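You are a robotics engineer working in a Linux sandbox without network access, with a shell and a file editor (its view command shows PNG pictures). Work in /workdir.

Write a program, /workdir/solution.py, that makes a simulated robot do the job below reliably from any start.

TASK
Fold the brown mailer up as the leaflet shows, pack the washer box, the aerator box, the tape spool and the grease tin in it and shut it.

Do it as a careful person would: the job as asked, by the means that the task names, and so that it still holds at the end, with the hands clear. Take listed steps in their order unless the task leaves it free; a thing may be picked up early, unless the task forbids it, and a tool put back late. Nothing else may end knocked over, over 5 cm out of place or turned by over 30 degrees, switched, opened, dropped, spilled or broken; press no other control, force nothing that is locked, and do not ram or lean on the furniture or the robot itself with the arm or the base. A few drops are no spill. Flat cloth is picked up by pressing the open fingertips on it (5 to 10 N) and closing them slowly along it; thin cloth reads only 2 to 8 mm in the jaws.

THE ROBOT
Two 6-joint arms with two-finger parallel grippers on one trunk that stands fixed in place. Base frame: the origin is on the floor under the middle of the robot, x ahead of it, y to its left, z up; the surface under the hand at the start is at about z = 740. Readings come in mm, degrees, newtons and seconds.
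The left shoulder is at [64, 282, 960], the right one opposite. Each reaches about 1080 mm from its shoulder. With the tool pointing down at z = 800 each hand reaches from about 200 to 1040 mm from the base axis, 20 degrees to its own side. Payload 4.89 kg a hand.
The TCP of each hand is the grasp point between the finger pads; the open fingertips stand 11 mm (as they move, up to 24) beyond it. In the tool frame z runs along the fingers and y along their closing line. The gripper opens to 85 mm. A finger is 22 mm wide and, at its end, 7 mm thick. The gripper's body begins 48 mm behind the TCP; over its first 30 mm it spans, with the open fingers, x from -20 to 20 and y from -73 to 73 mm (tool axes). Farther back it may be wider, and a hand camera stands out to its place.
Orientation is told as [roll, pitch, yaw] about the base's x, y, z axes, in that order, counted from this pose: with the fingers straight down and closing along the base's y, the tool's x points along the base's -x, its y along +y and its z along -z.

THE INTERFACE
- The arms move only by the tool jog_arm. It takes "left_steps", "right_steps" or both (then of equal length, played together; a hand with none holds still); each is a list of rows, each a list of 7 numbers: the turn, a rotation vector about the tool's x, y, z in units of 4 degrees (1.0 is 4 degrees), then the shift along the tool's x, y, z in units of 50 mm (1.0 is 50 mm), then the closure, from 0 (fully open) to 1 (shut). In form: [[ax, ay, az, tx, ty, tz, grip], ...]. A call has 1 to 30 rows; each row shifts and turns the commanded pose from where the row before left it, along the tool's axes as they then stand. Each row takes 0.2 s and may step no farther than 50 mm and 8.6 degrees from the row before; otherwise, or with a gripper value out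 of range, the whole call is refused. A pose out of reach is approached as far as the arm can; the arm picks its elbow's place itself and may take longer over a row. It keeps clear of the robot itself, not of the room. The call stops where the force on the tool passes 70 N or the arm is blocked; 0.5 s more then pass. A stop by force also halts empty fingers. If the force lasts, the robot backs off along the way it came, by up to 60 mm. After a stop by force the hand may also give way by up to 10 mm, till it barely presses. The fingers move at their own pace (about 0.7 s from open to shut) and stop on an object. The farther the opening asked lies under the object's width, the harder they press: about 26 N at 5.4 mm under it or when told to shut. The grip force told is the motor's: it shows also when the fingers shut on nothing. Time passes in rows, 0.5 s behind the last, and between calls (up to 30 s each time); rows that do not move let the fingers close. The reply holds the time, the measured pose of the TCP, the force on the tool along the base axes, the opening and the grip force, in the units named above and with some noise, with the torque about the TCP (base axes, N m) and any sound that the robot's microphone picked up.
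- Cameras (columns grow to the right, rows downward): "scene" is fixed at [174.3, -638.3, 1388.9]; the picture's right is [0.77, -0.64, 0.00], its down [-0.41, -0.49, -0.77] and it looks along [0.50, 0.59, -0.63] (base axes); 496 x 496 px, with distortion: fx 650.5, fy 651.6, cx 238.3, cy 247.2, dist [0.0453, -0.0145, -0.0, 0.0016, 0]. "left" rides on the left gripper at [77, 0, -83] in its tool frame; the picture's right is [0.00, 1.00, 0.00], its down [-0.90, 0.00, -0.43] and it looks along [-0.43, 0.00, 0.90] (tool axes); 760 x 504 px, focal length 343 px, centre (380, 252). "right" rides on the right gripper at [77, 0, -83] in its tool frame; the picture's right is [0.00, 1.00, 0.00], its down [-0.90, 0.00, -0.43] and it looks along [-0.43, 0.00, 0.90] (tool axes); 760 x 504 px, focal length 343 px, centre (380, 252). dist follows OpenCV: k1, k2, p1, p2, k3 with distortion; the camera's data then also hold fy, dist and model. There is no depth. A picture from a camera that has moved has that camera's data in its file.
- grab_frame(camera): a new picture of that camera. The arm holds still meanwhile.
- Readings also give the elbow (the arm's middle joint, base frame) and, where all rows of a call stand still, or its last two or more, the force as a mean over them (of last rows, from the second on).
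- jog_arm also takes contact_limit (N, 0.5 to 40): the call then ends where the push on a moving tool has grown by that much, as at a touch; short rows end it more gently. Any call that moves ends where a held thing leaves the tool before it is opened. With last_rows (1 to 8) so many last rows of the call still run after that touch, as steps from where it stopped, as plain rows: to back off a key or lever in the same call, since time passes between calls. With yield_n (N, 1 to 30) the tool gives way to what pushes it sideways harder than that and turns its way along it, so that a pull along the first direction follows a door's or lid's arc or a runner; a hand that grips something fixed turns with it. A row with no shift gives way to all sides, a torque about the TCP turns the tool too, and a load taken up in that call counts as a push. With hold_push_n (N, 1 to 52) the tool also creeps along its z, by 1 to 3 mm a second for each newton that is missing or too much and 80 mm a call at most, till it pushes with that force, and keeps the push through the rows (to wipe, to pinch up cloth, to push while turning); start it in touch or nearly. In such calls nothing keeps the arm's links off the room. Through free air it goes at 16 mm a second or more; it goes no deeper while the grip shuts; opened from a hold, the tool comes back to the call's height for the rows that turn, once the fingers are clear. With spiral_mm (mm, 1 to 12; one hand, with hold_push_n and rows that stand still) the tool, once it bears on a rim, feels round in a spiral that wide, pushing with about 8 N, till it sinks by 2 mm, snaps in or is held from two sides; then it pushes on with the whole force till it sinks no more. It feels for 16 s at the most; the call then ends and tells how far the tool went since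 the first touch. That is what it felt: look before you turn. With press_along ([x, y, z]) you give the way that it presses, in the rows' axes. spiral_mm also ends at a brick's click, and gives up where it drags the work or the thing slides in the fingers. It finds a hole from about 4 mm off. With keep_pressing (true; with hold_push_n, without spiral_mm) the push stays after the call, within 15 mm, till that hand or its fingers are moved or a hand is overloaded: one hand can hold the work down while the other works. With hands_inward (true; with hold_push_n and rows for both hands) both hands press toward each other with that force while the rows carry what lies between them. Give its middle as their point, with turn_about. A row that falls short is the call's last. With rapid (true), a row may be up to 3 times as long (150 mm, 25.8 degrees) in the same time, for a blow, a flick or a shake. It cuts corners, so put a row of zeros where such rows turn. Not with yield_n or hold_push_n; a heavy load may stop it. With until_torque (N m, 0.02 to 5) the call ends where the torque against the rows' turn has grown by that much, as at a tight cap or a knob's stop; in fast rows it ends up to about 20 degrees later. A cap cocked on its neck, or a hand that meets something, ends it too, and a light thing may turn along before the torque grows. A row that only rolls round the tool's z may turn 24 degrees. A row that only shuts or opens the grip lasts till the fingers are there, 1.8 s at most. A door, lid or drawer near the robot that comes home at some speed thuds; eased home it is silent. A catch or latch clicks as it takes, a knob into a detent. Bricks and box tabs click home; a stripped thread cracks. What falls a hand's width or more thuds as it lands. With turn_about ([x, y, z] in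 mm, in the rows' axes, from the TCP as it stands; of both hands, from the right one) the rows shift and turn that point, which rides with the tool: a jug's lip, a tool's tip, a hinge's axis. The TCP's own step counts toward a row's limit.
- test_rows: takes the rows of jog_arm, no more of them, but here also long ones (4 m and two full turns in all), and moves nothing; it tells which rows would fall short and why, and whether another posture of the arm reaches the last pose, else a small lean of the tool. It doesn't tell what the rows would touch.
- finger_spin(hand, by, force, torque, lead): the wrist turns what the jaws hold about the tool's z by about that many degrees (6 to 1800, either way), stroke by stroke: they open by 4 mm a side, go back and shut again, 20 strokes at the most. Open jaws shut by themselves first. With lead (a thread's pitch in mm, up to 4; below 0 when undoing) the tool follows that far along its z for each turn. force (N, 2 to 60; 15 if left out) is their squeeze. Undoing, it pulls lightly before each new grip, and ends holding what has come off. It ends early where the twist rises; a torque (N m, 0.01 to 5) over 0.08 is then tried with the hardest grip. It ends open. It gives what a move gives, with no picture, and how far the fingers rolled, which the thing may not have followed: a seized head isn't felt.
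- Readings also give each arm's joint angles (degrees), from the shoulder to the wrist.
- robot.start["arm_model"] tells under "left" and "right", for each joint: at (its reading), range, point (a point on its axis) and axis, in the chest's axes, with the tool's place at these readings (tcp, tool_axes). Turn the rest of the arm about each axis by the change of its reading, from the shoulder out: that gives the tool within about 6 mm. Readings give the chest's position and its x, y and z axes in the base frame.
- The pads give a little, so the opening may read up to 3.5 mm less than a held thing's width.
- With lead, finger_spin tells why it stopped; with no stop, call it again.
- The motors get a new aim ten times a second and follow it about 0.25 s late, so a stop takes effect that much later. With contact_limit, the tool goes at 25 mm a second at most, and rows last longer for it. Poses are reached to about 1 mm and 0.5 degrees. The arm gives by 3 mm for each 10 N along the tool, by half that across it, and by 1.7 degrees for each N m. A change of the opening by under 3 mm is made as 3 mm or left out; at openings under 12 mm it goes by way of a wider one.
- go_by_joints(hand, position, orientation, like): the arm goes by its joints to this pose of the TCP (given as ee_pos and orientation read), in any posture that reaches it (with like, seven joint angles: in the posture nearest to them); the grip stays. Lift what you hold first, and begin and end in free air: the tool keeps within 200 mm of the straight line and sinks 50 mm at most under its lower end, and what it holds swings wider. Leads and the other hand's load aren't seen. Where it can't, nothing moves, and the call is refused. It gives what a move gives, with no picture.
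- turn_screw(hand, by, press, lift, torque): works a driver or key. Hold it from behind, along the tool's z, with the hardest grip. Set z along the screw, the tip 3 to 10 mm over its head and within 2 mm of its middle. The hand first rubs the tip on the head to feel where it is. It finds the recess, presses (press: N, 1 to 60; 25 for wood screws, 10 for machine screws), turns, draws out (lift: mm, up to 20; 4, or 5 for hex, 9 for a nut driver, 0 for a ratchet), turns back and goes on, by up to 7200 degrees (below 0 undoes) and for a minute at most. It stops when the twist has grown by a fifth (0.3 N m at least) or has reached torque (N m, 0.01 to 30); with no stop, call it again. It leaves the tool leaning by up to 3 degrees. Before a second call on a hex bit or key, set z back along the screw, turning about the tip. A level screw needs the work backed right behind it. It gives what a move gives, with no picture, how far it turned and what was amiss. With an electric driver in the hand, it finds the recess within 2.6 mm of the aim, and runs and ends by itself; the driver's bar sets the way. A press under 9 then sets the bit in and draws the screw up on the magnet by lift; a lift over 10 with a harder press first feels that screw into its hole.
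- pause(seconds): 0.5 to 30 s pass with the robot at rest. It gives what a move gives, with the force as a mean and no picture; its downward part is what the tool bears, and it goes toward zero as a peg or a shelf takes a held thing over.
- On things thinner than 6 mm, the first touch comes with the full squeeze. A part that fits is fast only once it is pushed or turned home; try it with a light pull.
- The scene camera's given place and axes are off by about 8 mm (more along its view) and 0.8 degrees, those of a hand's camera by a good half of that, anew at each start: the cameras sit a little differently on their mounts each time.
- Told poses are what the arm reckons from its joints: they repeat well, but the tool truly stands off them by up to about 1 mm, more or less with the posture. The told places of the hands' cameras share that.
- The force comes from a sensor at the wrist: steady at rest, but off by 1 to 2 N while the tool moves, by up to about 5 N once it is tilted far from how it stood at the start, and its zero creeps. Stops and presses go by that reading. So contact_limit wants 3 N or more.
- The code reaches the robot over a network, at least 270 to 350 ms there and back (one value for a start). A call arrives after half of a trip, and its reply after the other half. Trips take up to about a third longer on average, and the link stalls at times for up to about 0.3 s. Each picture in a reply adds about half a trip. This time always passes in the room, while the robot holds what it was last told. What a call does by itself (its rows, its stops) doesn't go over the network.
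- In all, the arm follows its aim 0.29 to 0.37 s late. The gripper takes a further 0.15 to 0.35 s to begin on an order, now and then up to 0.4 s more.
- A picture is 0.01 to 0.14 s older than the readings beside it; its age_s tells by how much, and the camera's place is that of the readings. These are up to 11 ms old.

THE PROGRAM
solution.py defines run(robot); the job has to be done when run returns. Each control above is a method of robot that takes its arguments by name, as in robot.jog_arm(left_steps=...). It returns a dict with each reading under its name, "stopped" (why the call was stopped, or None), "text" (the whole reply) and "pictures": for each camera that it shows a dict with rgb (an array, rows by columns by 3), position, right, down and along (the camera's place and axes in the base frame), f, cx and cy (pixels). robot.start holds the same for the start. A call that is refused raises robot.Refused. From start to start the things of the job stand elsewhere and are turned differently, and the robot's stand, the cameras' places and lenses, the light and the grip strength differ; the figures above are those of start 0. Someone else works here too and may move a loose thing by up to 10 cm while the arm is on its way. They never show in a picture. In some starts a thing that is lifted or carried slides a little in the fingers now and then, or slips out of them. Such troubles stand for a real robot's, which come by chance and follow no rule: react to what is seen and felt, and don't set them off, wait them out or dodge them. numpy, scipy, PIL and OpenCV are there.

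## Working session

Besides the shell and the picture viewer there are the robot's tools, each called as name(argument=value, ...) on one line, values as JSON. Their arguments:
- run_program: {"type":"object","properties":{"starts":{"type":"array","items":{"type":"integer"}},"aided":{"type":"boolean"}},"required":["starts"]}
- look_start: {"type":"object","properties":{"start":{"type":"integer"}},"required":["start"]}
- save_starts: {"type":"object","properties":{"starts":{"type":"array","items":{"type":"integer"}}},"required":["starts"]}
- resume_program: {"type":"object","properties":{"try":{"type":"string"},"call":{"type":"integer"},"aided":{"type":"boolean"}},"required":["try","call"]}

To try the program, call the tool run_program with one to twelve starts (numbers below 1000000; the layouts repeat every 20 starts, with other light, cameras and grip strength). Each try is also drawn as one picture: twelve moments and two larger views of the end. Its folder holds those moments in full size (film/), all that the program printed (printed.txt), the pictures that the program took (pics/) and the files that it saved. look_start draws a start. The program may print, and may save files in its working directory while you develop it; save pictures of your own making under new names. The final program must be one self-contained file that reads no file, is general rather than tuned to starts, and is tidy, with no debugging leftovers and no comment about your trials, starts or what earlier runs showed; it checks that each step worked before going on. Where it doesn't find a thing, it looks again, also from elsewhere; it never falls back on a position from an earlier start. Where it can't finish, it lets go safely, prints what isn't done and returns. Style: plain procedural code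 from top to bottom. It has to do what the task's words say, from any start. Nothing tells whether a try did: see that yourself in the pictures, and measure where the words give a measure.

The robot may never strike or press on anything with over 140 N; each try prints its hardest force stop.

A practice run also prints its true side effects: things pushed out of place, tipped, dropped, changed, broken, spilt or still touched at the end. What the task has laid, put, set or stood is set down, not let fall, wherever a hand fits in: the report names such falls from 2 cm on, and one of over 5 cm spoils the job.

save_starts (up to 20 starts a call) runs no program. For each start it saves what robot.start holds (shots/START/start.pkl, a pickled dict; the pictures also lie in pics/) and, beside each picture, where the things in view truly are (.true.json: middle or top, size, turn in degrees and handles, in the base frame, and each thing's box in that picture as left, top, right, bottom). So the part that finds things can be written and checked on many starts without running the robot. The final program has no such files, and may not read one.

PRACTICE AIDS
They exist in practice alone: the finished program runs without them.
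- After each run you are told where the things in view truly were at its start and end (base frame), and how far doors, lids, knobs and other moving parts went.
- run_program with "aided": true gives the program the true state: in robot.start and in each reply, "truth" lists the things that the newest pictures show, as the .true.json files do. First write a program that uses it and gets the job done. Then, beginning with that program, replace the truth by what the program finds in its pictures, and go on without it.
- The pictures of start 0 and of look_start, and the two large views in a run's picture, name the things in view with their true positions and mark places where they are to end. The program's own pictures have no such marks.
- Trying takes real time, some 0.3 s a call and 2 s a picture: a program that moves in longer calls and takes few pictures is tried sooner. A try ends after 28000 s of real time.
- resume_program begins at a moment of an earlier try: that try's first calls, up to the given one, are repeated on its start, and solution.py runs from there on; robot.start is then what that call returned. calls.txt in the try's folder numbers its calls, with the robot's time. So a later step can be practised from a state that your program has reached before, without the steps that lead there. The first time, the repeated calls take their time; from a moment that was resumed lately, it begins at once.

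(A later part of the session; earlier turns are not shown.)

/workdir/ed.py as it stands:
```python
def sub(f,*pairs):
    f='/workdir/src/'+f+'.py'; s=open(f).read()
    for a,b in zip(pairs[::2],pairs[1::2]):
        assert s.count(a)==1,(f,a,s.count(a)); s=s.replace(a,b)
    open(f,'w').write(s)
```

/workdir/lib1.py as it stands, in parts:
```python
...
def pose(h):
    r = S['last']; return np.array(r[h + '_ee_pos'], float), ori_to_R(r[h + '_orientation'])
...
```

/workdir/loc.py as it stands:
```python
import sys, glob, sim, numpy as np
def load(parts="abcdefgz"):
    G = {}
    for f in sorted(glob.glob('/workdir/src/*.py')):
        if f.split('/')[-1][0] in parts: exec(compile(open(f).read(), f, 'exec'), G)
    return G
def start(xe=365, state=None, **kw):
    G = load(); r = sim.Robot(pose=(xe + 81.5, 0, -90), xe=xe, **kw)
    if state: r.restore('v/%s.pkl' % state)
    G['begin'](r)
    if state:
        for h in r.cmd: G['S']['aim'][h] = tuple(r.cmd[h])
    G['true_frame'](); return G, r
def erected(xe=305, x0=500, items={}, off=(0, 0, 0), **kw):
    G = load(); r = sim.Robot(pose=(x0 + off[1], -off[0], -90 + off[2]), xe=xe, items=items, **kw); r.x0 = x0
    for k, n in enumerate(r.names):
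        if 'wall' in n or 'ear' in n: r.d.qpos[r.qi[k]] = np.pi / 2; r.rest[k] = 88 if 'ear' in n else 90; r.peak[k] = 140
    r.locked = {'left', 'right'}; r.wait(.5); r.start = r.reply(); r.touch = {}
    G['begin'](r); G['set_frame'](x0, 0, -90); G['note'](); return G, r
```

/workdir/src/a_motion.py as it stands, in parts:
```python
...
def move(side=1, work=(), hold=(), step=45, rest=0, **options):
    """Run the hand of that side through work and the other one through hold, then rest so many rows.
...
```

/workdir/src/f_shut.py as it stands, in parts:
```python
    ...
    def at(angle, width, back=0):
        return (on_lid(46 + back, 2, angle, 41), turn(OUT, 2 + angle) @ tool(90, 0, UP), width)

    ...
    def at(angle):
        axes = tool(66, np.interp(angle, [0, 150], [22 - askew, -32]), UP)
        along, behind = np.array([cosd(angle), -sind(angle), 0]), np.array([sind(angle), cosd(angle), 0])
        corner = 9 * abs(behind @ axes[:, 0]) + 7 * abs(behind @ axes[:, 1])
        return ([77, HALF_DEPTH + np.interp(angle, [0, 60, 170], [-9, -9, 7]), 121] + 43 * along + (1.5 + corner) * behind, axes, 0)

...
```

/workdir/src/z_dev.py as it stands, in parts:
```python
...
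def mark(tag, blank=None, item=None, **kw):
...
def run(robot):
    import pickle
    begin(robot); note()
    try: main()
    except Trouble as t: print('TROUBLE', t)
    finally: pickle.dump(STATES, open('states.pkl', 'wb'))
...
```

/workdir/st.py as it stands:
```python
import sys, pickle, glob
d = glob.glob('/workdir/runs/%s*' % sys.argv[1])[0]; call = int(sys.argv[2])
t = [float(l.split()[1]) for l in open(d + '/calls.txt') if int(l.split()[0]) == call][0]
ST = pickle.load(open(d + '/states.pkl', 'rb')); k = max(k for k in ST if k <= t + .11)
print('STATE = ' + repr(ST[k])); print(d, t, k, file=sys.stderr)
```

```bash
cd /workdir; ls -l --time-style=full-iso runs/037*/log.txt runs/037*/solution.py; cat runs/037_start46/log.txt | cut -c1-200 | grep -v "saw\|set aside"
```

```text
-rw-r--r-- 1 agent agent 11127 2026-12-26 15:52:33.184525378 +0000 runs/037_start33/log.txt
-rw-r--r-- 1 agent agent 58087 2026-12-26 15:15:37.529309303 +0000 runs/037_start33/solution.py
-rw-r--r-- 1 agent agent  8418 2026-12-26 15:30:18.592585313 +0000 runs/037_start46/log.txt
-rw-r--r-- 1 agent agent 58087 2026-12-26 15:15:37.384752382 +0000 runs/037_start46/solution.py
 46.0 calibrated 0.95 [[-5.2, -4.3, -0.8, -0.2, -0.5, -0.3], [-6.1, 1.6, -4.1, -0.1, 0.2, -0.1]]  (542 30 125) err 0 0 -0.2
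 46.0 edge 330.5  | -30 542 y-145.0 t0
 59.3 gripped 50.0  | -30 542 y-145.0 t0
 82.3 gripped 58.0  | -30 542 y-145.0 t0
103.9 gripped 50.0  | -30 542 y-145.0 t0
124.7 gripped 42.1  | -30 542 y-145.0 t0
138.9 blank 0.95  (542 30 125) err -0 0 -0.1
143.9 hover 0.86  (542 30 -235) err -0 -0 -0.2
150.3 slid     lF[2 -2 3]e0 rF[2 -3 5]e0  | 558 16 y124.0 t0 STOP stopped in row 8 (right hand): the force on the tool changed
152.4 slid     rF[2 -1 4]e0  | 557 17 y124.0 t0 STOP stopped in row 5 (left hand): the force on the tool changed 
154.4 slid     lF[2 -2 4]e0 rF[3 -2 5]e0  | 555 20 y124.0 t0 STOP stopped in row 5 (left hand): the force on the tool changed 
156.5 slid     rF[2 -2 4]e0  | 550 23 y124.0 t0 STOP stopped in row 5 (right hand): the force on the tool changed
158.7 slid     lF[2 -3 5]e0 rF[3 -3 5]e0  | 548 26 y124.0 t0 STOP stopped in row 5 (left hand): the force on the tool changed 
160.6 slid     lF[1 -2 1]e0 rF[2 -1 3]e0  | 546 27 y124.0 t0 STOP stopped in row 5 (left hand): the force on the tool changed 
166.8 blank 0.97  (546 27 124) err -0 -0 0.3
171.8 hover 0.85  (546 27 -236) err -0 -0 0.2
177.8 slid     lF[3 -3 5]e0  | 555 19 y124.0 t0 STOP stopped in row 6 (left hand): the force on the tool changed 
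179.9 slid     rF[2 -1 4]e0  | 551 24 y124.0 t0 STOP stopped in row 5 (left hand): the force on the tool changed 
182.0 slid     lF[2 -4 5]e0  | 555 21 y123.0 t0 STOP stopped in row 6 (right hand): the force on the tool changed
184.1 slid     lF[1 -2 1]e0 rF[2 -2 5]e0  | 551 24 y124.0 t0 STOP stopped in row 5 (left hand): the force on the tool changed 
186.0 slid     lF[3 -3 5]e0 rF[2 -1 3]e0  | 552 23 y123.0 t0 STOP stopped in row 5 (right hand): the force on the tool changed
187.9 slid     lF[0 -2 1]e0 rF[3 -3 4]e0  | 549 25 y123.0 t0 STOP stopped in row 4 (left hand): the force on the tool changed 
194.2 blank 0.97  (549 25 124) err 0 0 0.6
199.2 hover 0.85  (549 25 -236) err -0 0 0.5
205.1 slid     lF[2 -3 5]e0  | 558 18 y123.0 t0 STOP stopped in row 6 (left hand): the force on the tool changed 
207.0 slid     rF[2 -2 4]e0  | 556 20 y123.0 t0 STOP stopped in row 4 (left hand): the force on the tool changed 
209.0 slid     lF[2 -4 6]e0  | 554 21 y123.0 t0 STOP stopped in row 5 (left hand): the force on the tool changed 
210.8 slid     lF[1 -1 2]e0 rF[2 -3 4]e0  | 554 22 y123.0 t0 STOP stopped in row 5 (left hand): the force on the tool changed 
212.7 slid     lF[2 -4 5]e0  | 554 22 y123.0 t0 STOP stopped in row 4 (left hand): the force on the tool changed 
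214.5 slid     lF[1 -2 1]e0 rF[2 -3 5]e0  | 554 22 y123.0 t0 STOP stopped in row 5 (left hand): the force on the tool changed 
220.6 blank 0.97  (554 23 123) err -0 1 0.1
225.6 hover 0.85  (554 22 -237) err -0 0 0.1
231.5 slid     lF[1 -4 5]e0  | 558 18 y122.0 t0 STOP stopped in row 5 (right hand): the force on the tool changed
233.4 slid     rF[2 -2 4]e0  | 558 19 y123.0 t0 STOP stopped in row 4 (left hand): the force on the tool changed 
235.3 slid     lF[2 -3 5]e0  | 558 19 y123.0 t0 STOP stopped in row 4 (left hand): the force on the tool changed 
237.1 slid     lF[1 -2 2]e0 rF[3 -3 5]e0  | 558 19 y123.0 t0 STOP stopped in row 5 (left hand): the force on the tool changed 
239.0 slid     lF[2 -4 5]e0  | 558 19 y123.0 t0 STOP stopped in row 4 (left hand): the force on the tool changed 
240.8 slid     lF[0 -2 1]e0 rF[2 -2 5]e0  | 558 20 y123.0 t0 STOP stopped in row 4 (left hand): the force on the tool changed 
247.0 blank 0.97  (558 20 123) err -0 0 -0.3
252.0 hover 0.86  (557 20 -237) err -1 0 -0.3
257.8 slid     lF[2 -3 6]e0  | 562 16 y122.0 t0 STOP stopped in row 5 (left hand): the force on the tool changed 
259.7 slid     rF[3 -3 4]e0  | 561 17 y122.0 t0 STOP stopped in row 5 (left hand): the force on the tool changed 
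261.7 slid     lF[3 -4 6]e0  | 562 16 y122.0 t0 STOP stopped in row 5 (left hand): the force on the tool changed 
263.7 slid     lF[1 -2 0]e0 rF[2 -3 5]e0  | 563 16 y122.0 t0 STOP stopped in row 5 (left hand): the force on the tool changed 
265.7 slid     lF[2 -3 4]e0  | 563 17 y122.0 t0 STOP stopped in row 5 (left hand): the force on the tool changed 
267.5 slid     rF[1 -3 4]e0  | 563 17 y122.0 t0 STOP stopped in row 5 (left hand): the force on the tool changed 
273.7 blank 0.97  (562 17 122) err 0 0 0.1
278.8 hover 0.86  (562 17 -238) err -0 0 0.1
284.5 slid     lF[1 -4 4]e0  | 566 13 y122.0 t0 STOP stopped in row 5 (right hand): the force on the tool changed
286.6 slid     lF[1 -2 1]e0  | 570 9 y121.0 t0 STOP stopped in row 6 (left hand): the force on the tool changed 
288.8 slid     lF[1 -4 5]e0 rF[1 -2 4]e0  | 569 12 y121.0 t0 STOP stopped in row 5 (left hand): the force on the tool changed 
290.8 slid     rF[1 -2 2]e0  | 566 14 y121.0 t0 STOP stopped in row 5 (left hand): the force on the tool changed 
292.6 slid     lF[1 -2 3]e0 rF[2 -3 5]e0  | 567 13 y121.0 t0 STOP stopped in row 5 (left hand): the force on the tool changed 
294.5 slid     lF[0 -2 2]e0 rF[1 -1 3]e0  | 566 14 y121.0 t0 STOP stopped in row 5 (left hand): the force on the tool changed 
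300.8 blank 0.97  (566 14 121) err 0 0 0.4
305.6 hover 0.86  (566 14 -239) err -0 0 0.4
317.0 slid     rF[2 2 5]e0  | 524 56 y148.0 t0 STOP stopped in row 30 (right hand): the force on the tool change
318.6 slid     lF[2 -1 3]e0  | 526 54 y147.0 t0 STOP stopped in row 2 (left hand): the force on the tool changed 
320.2 slid     lF[1 -2 2]e0 rF[-1 -1 3]e0  | 527 53 y146.0 t0 STOP stopped in row 2 (left hand): the force on the tool changed 
321.9 slid     lF[-1 -2 5]e0  | 531 51 y145.0 t0 STOP stopped in row 3 (left hand): the force on the tool changed 
323.4 slid     lF[1 -1 1]e0 rF[-2 -2 5]e0  | 531 49 y144.0 t0 STOP stopped in row 2 (left hand): the force on the tool changed 
324.8 slid     lF[3 -2 5]e0  | 532 49 y144.0 t0 STOP stopped in row 2 (left hand): the force on the tool changed 
330.6 blank 0.94  (532 49 144) err -0 0 -0.3
335.2 hover 0.88  (532 49 -216) err -0 -0 -0.4
341.6 slid     rF[0 3 5]e0  | 524 56 y148.0 t0 STOP stopped in row 8 (right hand): the force on the tool changed
343.7 slid     lF[-4 -2 7]e0  | 523 55 y148.0 t0 STOP stopped in row 5 (right hand): the force on the tool changed
345.1 slid     lF[3 -1 7]e0  | 525 54 y148.0 t0 STOP stopped in row 1 (left hand): the force on the tool changed 
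346.6 slid     lF[1 -2 1]e0 rF[-2 -3 5]e0  | 525 54 y148.0 t0 STOP stopped in row 2 (left hand): the force on the tool changed 
348.8 slid     rF[-0 1 2]e0  | 525 55 y148.0 t0 STOP stopped in row 6 (right hand): the force on the tool changed
350.3 slid     lF[2 -1 3]e0 rF[-0 -3 5]e0  | 527 53 y147.0 t0 STOP stopped in row 2 (left hand): the force on the tool changed 
356.1 blank 0.93  (527 54 147) err -0 1 0.2
360.8 hover 0.86  (527 53 -213) err -0 0 0.1
367.0 slid      | 521 60 y151.0 t0 STOP stopped in row 7 (right hand): the force on the tool changed
368.4 slid     lF[0 -1 3]e0  | 523 60 y150.0 t0 STOP stopped in row 1 (left hand): the force on the tool changed 
370.1 slid      | 523 59 y150.0 t0 STOP stopped in row 3 (left hand): the force on the tool changed 
371.7 slid     lF[1 -2 5]e0  | 527 57 y148.0 t0 STOP stopped in row 3 (left hand): the force on the tool changed 
373.9 slid     lF[0 -2 1]e0 rF[1 2 3]e0  | 522 60 y150.0 t0 STOP stopped in row 6 (right hand): the force on the tool changed
375.5 slid     lF[2 0 6]e0 rF[2 -1 0]e0  | 524 59 y149.0 t0 STOP stopped in row 2 (left hand): the force on the tool changed 
381.3 blank 0.94  (523 60 149) err -1 1 0.4
Stopped: the mailer could not be brought to the edge of the table. Not done: fold the mailer, pack the items, shut the mailer.
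```

```bash
cd /workdir && cat runs/037_start33/log.txt | cut -c1-170 | grep -v "saw\|set aside\| open \| closing\| deep\| 18 \| 20 \| 0  \| 60 \|waited\|ready\|let go\| out \|astride\| left " ; grep -n "jog" runs/037_start46/calls.txt | awk '$2>135 && $2<155'; nproc
```

```text
 45.5 calibrated 0.98 [[-0.3, 5.9, 0.5, 0.2, 0.3, 0.3], [1.7, 1.9, 6.7, 0.1, -0.3, -0.1]]  (619 -81 290) err -0 -1 -0.5
 45.5 edge 431.0  | 80 619 y20.0 t0
 58.4 gripped 50.0  | 80 619 y20.0 t0
 81.9 gripped 58.0  | 80 619 y20.0 t0
104.5 gripped 49.5 lF[0 -0 3]e1  | 80 619 y20.0 t0
118.1 blank 0.94  (619 -81 290) err -0 -1 -0.4
122.5 hover 0.52  (619 -81 -70) err 0 -1 -0.4
135.0 slid      | 549 1 y-78.0 t0 STOP stopped in row 3 (left hand): the force on the tool changed 
136.6 slid      | 546 -1 y-77.0 t0 STOP stopped in row 2 (right hand): the force on the tool changed
138.3 slid     rF[0 -1 5]e0  | 548 -1 y-75.0 t0 STOP stopped in row 2 (right hand): the force on the tool changed
139.7 slid      | 549 -2 y-75.0 t0 STOP stopped in row 2 (right hand): the force on the tool changed
141.5 slid     lF[1 -0 5]e0 rF[-1 -0 6]e0  | 552 -2 y-73.0 t0 STOP stopped in row 3 (right hand): the force on the tool changed
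143.1 slid     lF[-0 0 2]e0  | 554 -2 y-72.0 t0 STOP stopped in row 2 (right hand): the force on the tool changed
148.4 blank 0.92  (554 -3 288) err -0 -1 -0.2
152.8 hover 0.52  (554 -3 -72) err 0 -1 -0.0
159.8 slid      | 548 0 y-81.0 t0 STOP stopped in row 12 (left hand): the force on the tool changed
161.3 slid     lF[-2 1 6]e0 rF[-1 -0 2]e0  | 545 -1 y-80.0 t0 STOP stopped in row 2 (right hand): the force on the tool changed
162.9 slid     rF[0 -1 6]e0  | 546 -1 y-79.0 t0 STOP stopped in row 3 (right hand): the force on the tool changed
165.2 slid      | 545 0 y-79.0 t0 STOP stopped in row 6 (left hand): the force on the tool changed 
168.7 slid     lF[-3 2 8]e3 rF[4 -2 7]e3  | 541 1 y-88.0 t0
174.1 blank 0.94  (541 0 272) err -0 -1 -0.2
178.4 hover 0.51  (541 1 -88) err 0 -0 -0.2
185.5 slid     lF[4 0 7]e3 rF[4 -0 6]e4  | 502 1 y-90.0 t0
190.9 blank 0.94  (502 1 270) err -0 -0 -0.0
195.3 hover 0.54  (502 1 -90) err -0 0 -0.1
200.6 slid     lF[4 1 6]e3 rF[4 -0 7]e4  | 501 1 y-90.0 t0
206.1 blank 0.95  (502 1 270) err 1 -0 -0.0
210.5 hover 0.55  (502 1 -90) err 1 0 -0.0
215.9 slid     lF[4 0 6]e4 rF[4 -1 7]e4  | 501 1 y-90.0 t0
221.3 blank 0.95  (502 1 270) err 1 -0 0.0
225.7 hover 0.54  (502 1 -90) err 1 -0 -0.0
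231.0 slid     lF[4 2 6]e3 rF[4 -0 7]e4  | 501 1 y-90.0 t0
236.4 blank 0.94  (502 1 270) err 1 -0 0.0
240.8 hover 0.54  (502 1 -90) err 1 0 -0.0
246.2 slid     lF[3 2 7]e3 rF[4 1 7]e4  | 501 1 y-90.0 t0
251.5 blank 0.95  (501 1 270) err 0 -0 0.1
257.2 tilted   lF[1 -2 3]e1 rF[2 1 1]e1 FW=-4 | -0 -1 y-0.1 t10
259.2 under    lF[1 -1 3]e1 rF[2 1 0]e1  | -0 -1 y-0.1 t10
262.4 held     lF[3 -2 24]e7 rF[3 1 -0]e1 BW=6 FW=-1 LBE=3 LFE=4 LOW=4 L=5 | -1 -1 y0.9 t4
269.2 over     lF[3 -2 24]e7 rF[1 9 19]e8 BW=143 LBE=-12 LFE=1 LOW=0 RBE=-12 | -1 -1 y0.9 t0
283.1 free     lF[1 -0 24]e7 BW=87 LBE=-12 L=3 | -1 -1 y0.9 t0
287.1 refit 1.00 by [-1.3  1.7  0.5]  (500 2 -89) err 0 0 -0.4
295.9 under    lF[0 -4 17]e6 rF[1 -2 -1]e2  | -1 1 y-0.6 t0
301.5 over     lF[2 1 16]e7 rF[0 -4 2]e3 FW=128 RBE=-12 | 0 4 y0.4 t0
314.9 free     FW=76 | 0 2 y1.4 t0
319.0 refit 1.00 by [ 2.5 -0.2  0.9]  (502 2 -89) err 0 0 -0.5
329.2 pinched 2.8 lF[1 -0 2]e1 FW=79 | 0 -0 y-0.5 t0
331.8 carried  lF[0 -1 12]e4  | 0 1 y0.0 t0
335.8 refit 1.00 by [ 1.1  0.2 -0.1]  (512 0 -90) err 0 0 -0.1
346.7 over     lF[2 -1 11]e4 rF[3 -2 -0]e1 RBE=150 | 0 -0 y0.1 t0
354.0 free     lF[0 -1 11]e4 RBE=88 | 0 -0 y0.1 t0
360.5 over     lF[2 -0 10]e4 rF[2 0 1]e2 RFE=147 | -1 1 y1.1 t0
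367.6 free     lF[-0 -1 11]e4 RFE=85 | -1 -0 y0.1 t0
372.2 refit 1.00 by [1.3 0.7 0.2]  (513 1 -90) err 1 -0 0.1
383.6 pinched 3.2 lF[2 1 1]e1 rF[1 -2 0]e2  | -0 -0 y-0.1 t0
398.3 over     lF[2 -1 2]e2 rF[1 -2 9]e5 LBE=146 | -0 2 y-0.1 t0
405.4 free     lF[2 -1 2]e0 rF[2 -1 9]e5 LBE=85 | -0 2 y-0.1 t0
411.9 over     rF[1 -2 7]e5 LFE=150 | -0 3 y-1.1 t0
419.0 free     rF[1 -1 7]e5 LFE=87 | -0 2 y-0.1 t0
423.6 refit 1.00 by [ 3.1 -0.9 -0.2]  (516 -0 -90) err 1 -1 -0.1
430.0 lifted   lF[1 -1 2]e1 BW=78 FW=85 | -0 7 y0.1 t24
431.8 under    lF[1 -1 2]e1  | -0 7 y0.1 t24
434.2 down     lF[1 -1 2]e1 rF[2 -2 7]e5 FW=79 LIW=4 LOW=8 LWT=4 | 1 3 y-0.9 t0
437.4 up       lF[0 -1 2]e1 rF[1 -0 7]e5 LBE=88 LOW=85 | 1 4 y-0.9 t0
444.6 free     lF[2 -1 2]e1 rF[1 -2 8]e5 LIW=1 LWT=1 | 1 4 y-0.9 t0
462.4 pinched 3.2 lF[1 2 1]e1 rF[1 -3 0]e2  | -0 1 y0.1 t0
472.7 lifted   rF[2 -0 0]e1 BW=76 FW=85 | 1 6 y0.1 t24
474.5 under    rF[3 -0 0]e1  | 1 6 y0.1 t24
476.9 down     lF[-1 -4 12]e4 rF[4 -0 -0]e1 FW=79 RIW=4 ROW=9 RWT=5 | -0 -0 y0.1 t0
480.1 up       lF[1 -2 11]e4 rF[4 -0 0]e1 RFE=88 ROW=86 | 1 1 y0.1 t0
487.4 free     lF[2 -2 10]e4 rF[2 -0 0]e1 RFE=85 RIW=1 RWT=1 | 1 1 y0.1 t0
502.8 nudged   lF[1 -0 10]e4 rF[2 2 2]e2 BW=92 LBE=88 L=8 | 1 1 y0.1 t2
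505.7 free     lF[1 0 8]e4 rF[2 1 1]e1 BW=88 LBE=85 L=3 | 1 1 y-0.9 t0
511.1 up       lF[1 -0 9]e4 rF[3 -0 0]e1 ROW=78 | 1 1 y-0.9 t0
520.1 down     lF[1 1 9]e4 rF[0 -0 3]e2 RIW=30 | -0 1 y0.1 t0
531.1 shut 9.2 lF[4 -1 10]e4 rF[1 3 3]e2 RIW=108 RWT=73 | 2 1 y-0.9 t0
534.9 free     lF[2 -1 10]e4  | 1 1 y0.1 t0
539.5 pressed 65.2 lF[3 0 9]e4 rF[0 -6 21]e8 RIW=86 RWT=94 | 1 1 y0.1 t0 NOTE heard: click, click
540.7 free     lF[4 0 9]e4  | 1 1 y0.1 t0
548.3 pinched 2.8  | -0 -0 y0.1 t0
559.0 up       lF[1 -0 3]e0 rF[2 -1 10]e4 LBE=88 LFE=89 LOW=77 | -0 1 y0.1 t0
567.8 down     lF[1 0 2]e1 rF[2 -1 9]e4 LIW=32 | -0 1 y0.1 t0
578.1 shut 9.2 lF[-2 0 5]e2 rF[-0 -1 10]e4 LIW=109 LWT=71 | -1 1 y0.1 t0
581.5 free     rF[-0 -1 9]e4  | -1 1 y0.1 t0
586.1 pressed 65.4 lF[1 -5 23]e8 rF[-1 0 8]e4 LIW=86 LWT=94 | -1 1 y0.1 t0 NOTE heard: click, click
587.3 free     rF[-1 0 8]e3  | -1 1 y0.1 t0
600.7 refit 0.98 by [ 0.9  0.5 -0.3]  (517 0 -90) err 0 -1 -0.4
615.8 gripped 58.0  | -1 -0 y0.4 t0
621.2 over      | -1 -0 y0.4 t0
624.6 down      | -1 -0 y0.4 t0
634.1 refit 1.00 by [ 0.7 -0.7  0.1]  (518 -0 -90) err 1 -1 -0.2
638.0 washer box area 452  | -1 -1 y0.2 t0
650.1 gripped 50.0  | -1 -1 y0.2 t0
655.5 over      | -1 -1 y0.2 t0
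658.9 down      | -1 -1 y0.2 t0
668.6 refit 1.00 by [-0.7  0.8 -0.1]  (517 1 -90) err 0 -0 -0.3
672.5 aerator box area 288  | -0 -0 y0.3 t0
683.4 gripped 49.5  | -0 -0 y0.3 t0
688.8 over      | -0 -0 y0.3 t0
692.1 down      | -0 -0 y0.3 t0
701.3 refit 1.00 by [ 0.8 -0.8  0.1]  (518 -0 -90) err 1 -1 -0.2
705.1 tape spool area 904  | -1 -1 y0.2 t0
716.0 gripped 41.5  | -1 -1 y0.2 t0
723.0 missed    | -1 -1 y0.2 t0
733.4 gripped 41.5  | -1 -1 y0.2 t0
738.5 over      | -1 -1 y0.2 t0
741.9 down      | -1 -1 y0.2 t0
751.5 refit 1.00 by [-0.8  0.7 -0.1]  (517 1 -90) err 0 -0 -0.3
755.4 grease tin area 568  | -0 -0 y0.3 t0
759.0 refit 1.00 by [ 0.1 -0.1 -0.2]  (517 1 -90) err 0 -0 -0.5
762.8 washer box area 548  | -0 -0 y0.5 t0
762.8 aerator box area 332  | -0 -0 y0.5 t0
762.8 tape spool area 948  | -0 -0 y0.5 t0
762.8 grease tin area 608  | -0 -0 y0.5 t0
772.9 steady   lF[-1 -3 11]e5 BW=89 | 1 1 y0.5 t0
781.6 over     lF[-0 -1 10]e5 rF[3 -3 -1]e1 L=-3 RLW=162 | 1 1 y0.5 t0
791.6 free     lF[-0 0 9]e5  | 1 1 y0.5 t0
813.1 steady   rF[3 -3 13]e5  | 1 -0 y0.5 t0
816.9 swivelled rF[4 -2 13]e5  | -0 -1 y0.5 t0
825.2 pinched  lF[0 -0 3]e1 rF[3 -1 11]e5  | -0 -1 y0.5 t0
829.9 over     lF[1 -1 3]e1 rF[2 -1 12]e5 L=2 TF=113 | -0 -1 y0.5 t0
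832.3 back     lF[1 -0 3]e1 rF[2 -1 12]e5 TF=70 | -1 0 y0.5 t0
835.3 free     lF[1 0 3]e2 rF[4 -1 12]e5  | -1 0 y0.5 t0
843.5 over     lF[1 -1 3]e1 rF[2 -0 11]e5 LLW=163 L=-3 TF=60 | -1 0 y0.5 t0
853.3 free     rF[2 -1 11]e5  | -1 0 y0.5 t0
866.2 rim      lF[0 0 11]e3 rF[3 1 8]e5 LLW=96 | -1 0 y0.5 t0
876.4 30       lF[1 0 11]e3 rF[1 3 4]e2 L=26 | -0 -1 y-0.5 t0
879.6 42       lF[1 -2 12]e3 rF[1 0 4]e2 L=31 TF=128 | -1 -10 y-2.5 t0
881.9 58       lF[1 -2 12]e3 rF[0 -1 2]e2 L=50 TF=130 | -1 -10 y-2.5 t0
883.8 66       lF[1 -2 12]e3 rF[-1 -2 2]e2 L=62 | -1 -10 y-2.5 t0
886.2 67       lF[1 -2 12]e3 rF[0 2 2]e2 TF=105 | -1 -10 y-1.5 t0
891.8 home     lF[1 -1 3]e1 rF[2 1 7]e3 L=91 TF=88 | -1 -11 y-1.5 t0
903.3 free     lF[1 -0 3]e1  | -1 -11 y-1.5 t0
907.0 looked   lF[1 -1 3]e1 BW=91 | -1 -11 y-1.5 t0
The mailer is folded, packed and shut.
70:70 138.9 s jog_arm
73:73 143.9 s jog_arm
76:76 147.8 s jog_arm
77:77 150.3 s jog_arm
78:78 152.4 s jog_arm
79:79 154.4 s jog_arm
2
```

```bash
cd /workdir && python3 - <<'EOF'
from ed import sub
sub('c_place', '''        right, left = ([at(c, route[0], 7, 8), (*at(c, route[0], 7, -2.5), 5), (*at(c, route[0], 0.3, -2.5), 4)] for c in corners)''',
'''        right, left = ([at(c, route[0], 7, 8), (*at(c, route[0], 7, -2), 5), (*at(c, route[0], 0.3, -2), 4)] for c in corners)''',
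"int(run[-1] / 4.5)", "int(run[-1] / 4)", "[at(c, pose, 0.3, -2.5) for pose in poses]", "[at(c, pose, 0.3, -2) for pose in poses]",
'''            done = move(work=right[max(0, now - 2):], hold=left[max(0, now - 2):], contact_limit=16); mark('slid')
''', '''            done = move(work=right[now:], hold=left[now:], contact_limit=32); mark('slid')
''', '''            if done:
                break
''', '''            if done:
                break
            now = max(0, now - 2)
            move(work=[right[now]], hold=[left[now]], step=4)
''', "abs(pose[0] - goal[0]) < 3 and", "-3 < pose[0] - goal[0] < 4.5 and", "route, corners = [pose, goal],", "route, corners = [pose, goal - [2.5, 0, 0]],",
"for _ in range(9):\n        if clear", "for _ in range(12):\n        if clear")
EOF
cat t6.py; cat t5.py; grep -n "def \|^class" sim.py | head -40
```

```text
import loc, sys, numpy as np
items = {'washer box': (528, 307, -152), 'aerator box': (673, -246, -5), 'tape spool': (653, 342, 0), 'grease tin': (483, -329, 0)}
G, r = loc.erected(items=items); r.restore('v/packed.pkl'); G['begin'](r); G['set_frame'](500, 0, -90)
for h in r.cmd: G['S']['aim'][h] = tuple(r.cmd[h])
S = G['S']; G['VIEW'].update(az=-50, el=20, at=(0, 0, 110), dist=700); G['QUIET'] += []
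G['shut_box'](); r.show(6, 'v/b.png')
import loc, sys, numpy as np
items = {'washer box': (528, 307, -152), 'aerator box': (673, -246, -5), 'tape spool': (653, 342, 0), 'grease tin': (483, -329, 0)}
G, r = loc.erected(items=items); S = G['S']; G['VIEW'].update(az=0, el=30, at=(0, 0, 60), dist=600); G['QUIET'] += ['round', 'gripped']
for n, side in (('washer box', -1), ('aerator box', 1), ('tape spool', -1), ('grease tin', 1)):
    x, y, a = items[n]
    G['pick_up'](side, n, (-y, x - 500, a + 90 if 'box' in n else 0), 20 if G['ITEMS'][n]['place'][1] > 0 else 0)
    G['lay_in_box'](side, n); G['move'](side, work=[G['CLEAR']])
    print([(t['name'][:4], round(-t['centre'][1]), round(t['centre'][0] - 500), round(t['centre'][2] - 740), round(t['yaw'])) for t in r.truth() if t['name'] in items])
r.shot('end', az=0, el=80, dist=500); r.save('v/packed.pkl'); r.show(6)
5:def mir(P): return [(-u, v) for u, v in P]
6:def flip(P): return [(u, -v) for u, v in P]
7:def rect(a, b, c, d): return [(a, c), (b, c), (b, d), (a, d)]
26:def f(v, k=1e-3): return ' '.join('%.6f' % (x * k) for x in np.ravel(v))
27:def build(pose, xe, items, mu):
29:    def geom(n, poly):
37:    def body(n):
66:def tiplen(w): return float(np.interp(w, [0, 10, 21, 43, 64, 75, 85], [23.7, 24.0, 23.9, 21.9, 17.9, 14.6, 10.7]))
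67:class Refused(Exception): pass
68:class Robot:
70:    def __init__(s, pose=(405, 0, -90), xe=365, items={}, mu=(.46, .58), spring=1.0):
81:    def aim(s):
107:    def tick(s):
115:    def wait(s, t):
117:    def force(s, h):
119:    def truth(s):
126:    def reply(s, stopped=None):
134:    def jog_arm(s, left_steps=None, right_steps=None, contact_limit=None, **kw):
157:    def pause(s, seconds): s.wait(seconds); return s.reply()
158:    def grab_frame(s, camera): s.wait(.3); return s.reply()
159:    def save(s, fn, extra=None):
161:    def restore(s, fn):
164:    def contacts(s):
166:    def view(s, az=-30, el=25, dist=700, at=(0, 20, 70), size=(300, 260), fov=520, label='', hide=('leaflet',)):
195:    def shot(s, label='', **kw): s.film.append(s.view(label=label, **kw))
196:    def show(s, cols=5, fn='v/a.png'):
```

```bash
cd /workdir && ls && wc -l src/*.py && cat mk.sh && cat r7.py r8.py && nproc
```

```text
arm.py
e1.py
e2.py
e3.py
e4.py
e5.py
e6.py
e7.py
e8.py
ed.py
f1.py
f2.py
g1.py
g2.py
g3.py
g4.py
g5.py
g6.py
kin.py
kin2.py
lib0.py
lib1.py
loc.py
mk.sh
mont.py
pics
r1.py
r2.py
r3.py
r4.py
r5.py
r6.py
r7.py
r8.py
runs
shots
sim.py
solution.py
src
src_v1
src_v2
st.py
start0
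t1.py
t2.py
t3.py
t4.py
t5.py
t6.py
t7.py
tools.py
v
vis0.py
vis1.py
vis2.py
vis3.py
vis4.py
vis5.py
vis6.py
vis7.py
  189 src/a_motion.py
  225 src/b_vision.py
  320 src/c_place.py
  259 src/d_fold.py
   61 src/e_pack.py
  129 src/f_shut.py
   28 src/g_main.py
   60 src/z_dev.py
 1271 total
cat src/[a-z]_*.py $1 > solution.py
if [ -n "$2" ]; then python3 st.py $2 $3 >> solution.py; fi
date
def main():
    _run(S['robot'])
def main():
    recall(STATE); set_frame(597.2, -0.7, -89.55)
    fold_box(); pack_box(); shut_box(); mark('end')
2
```

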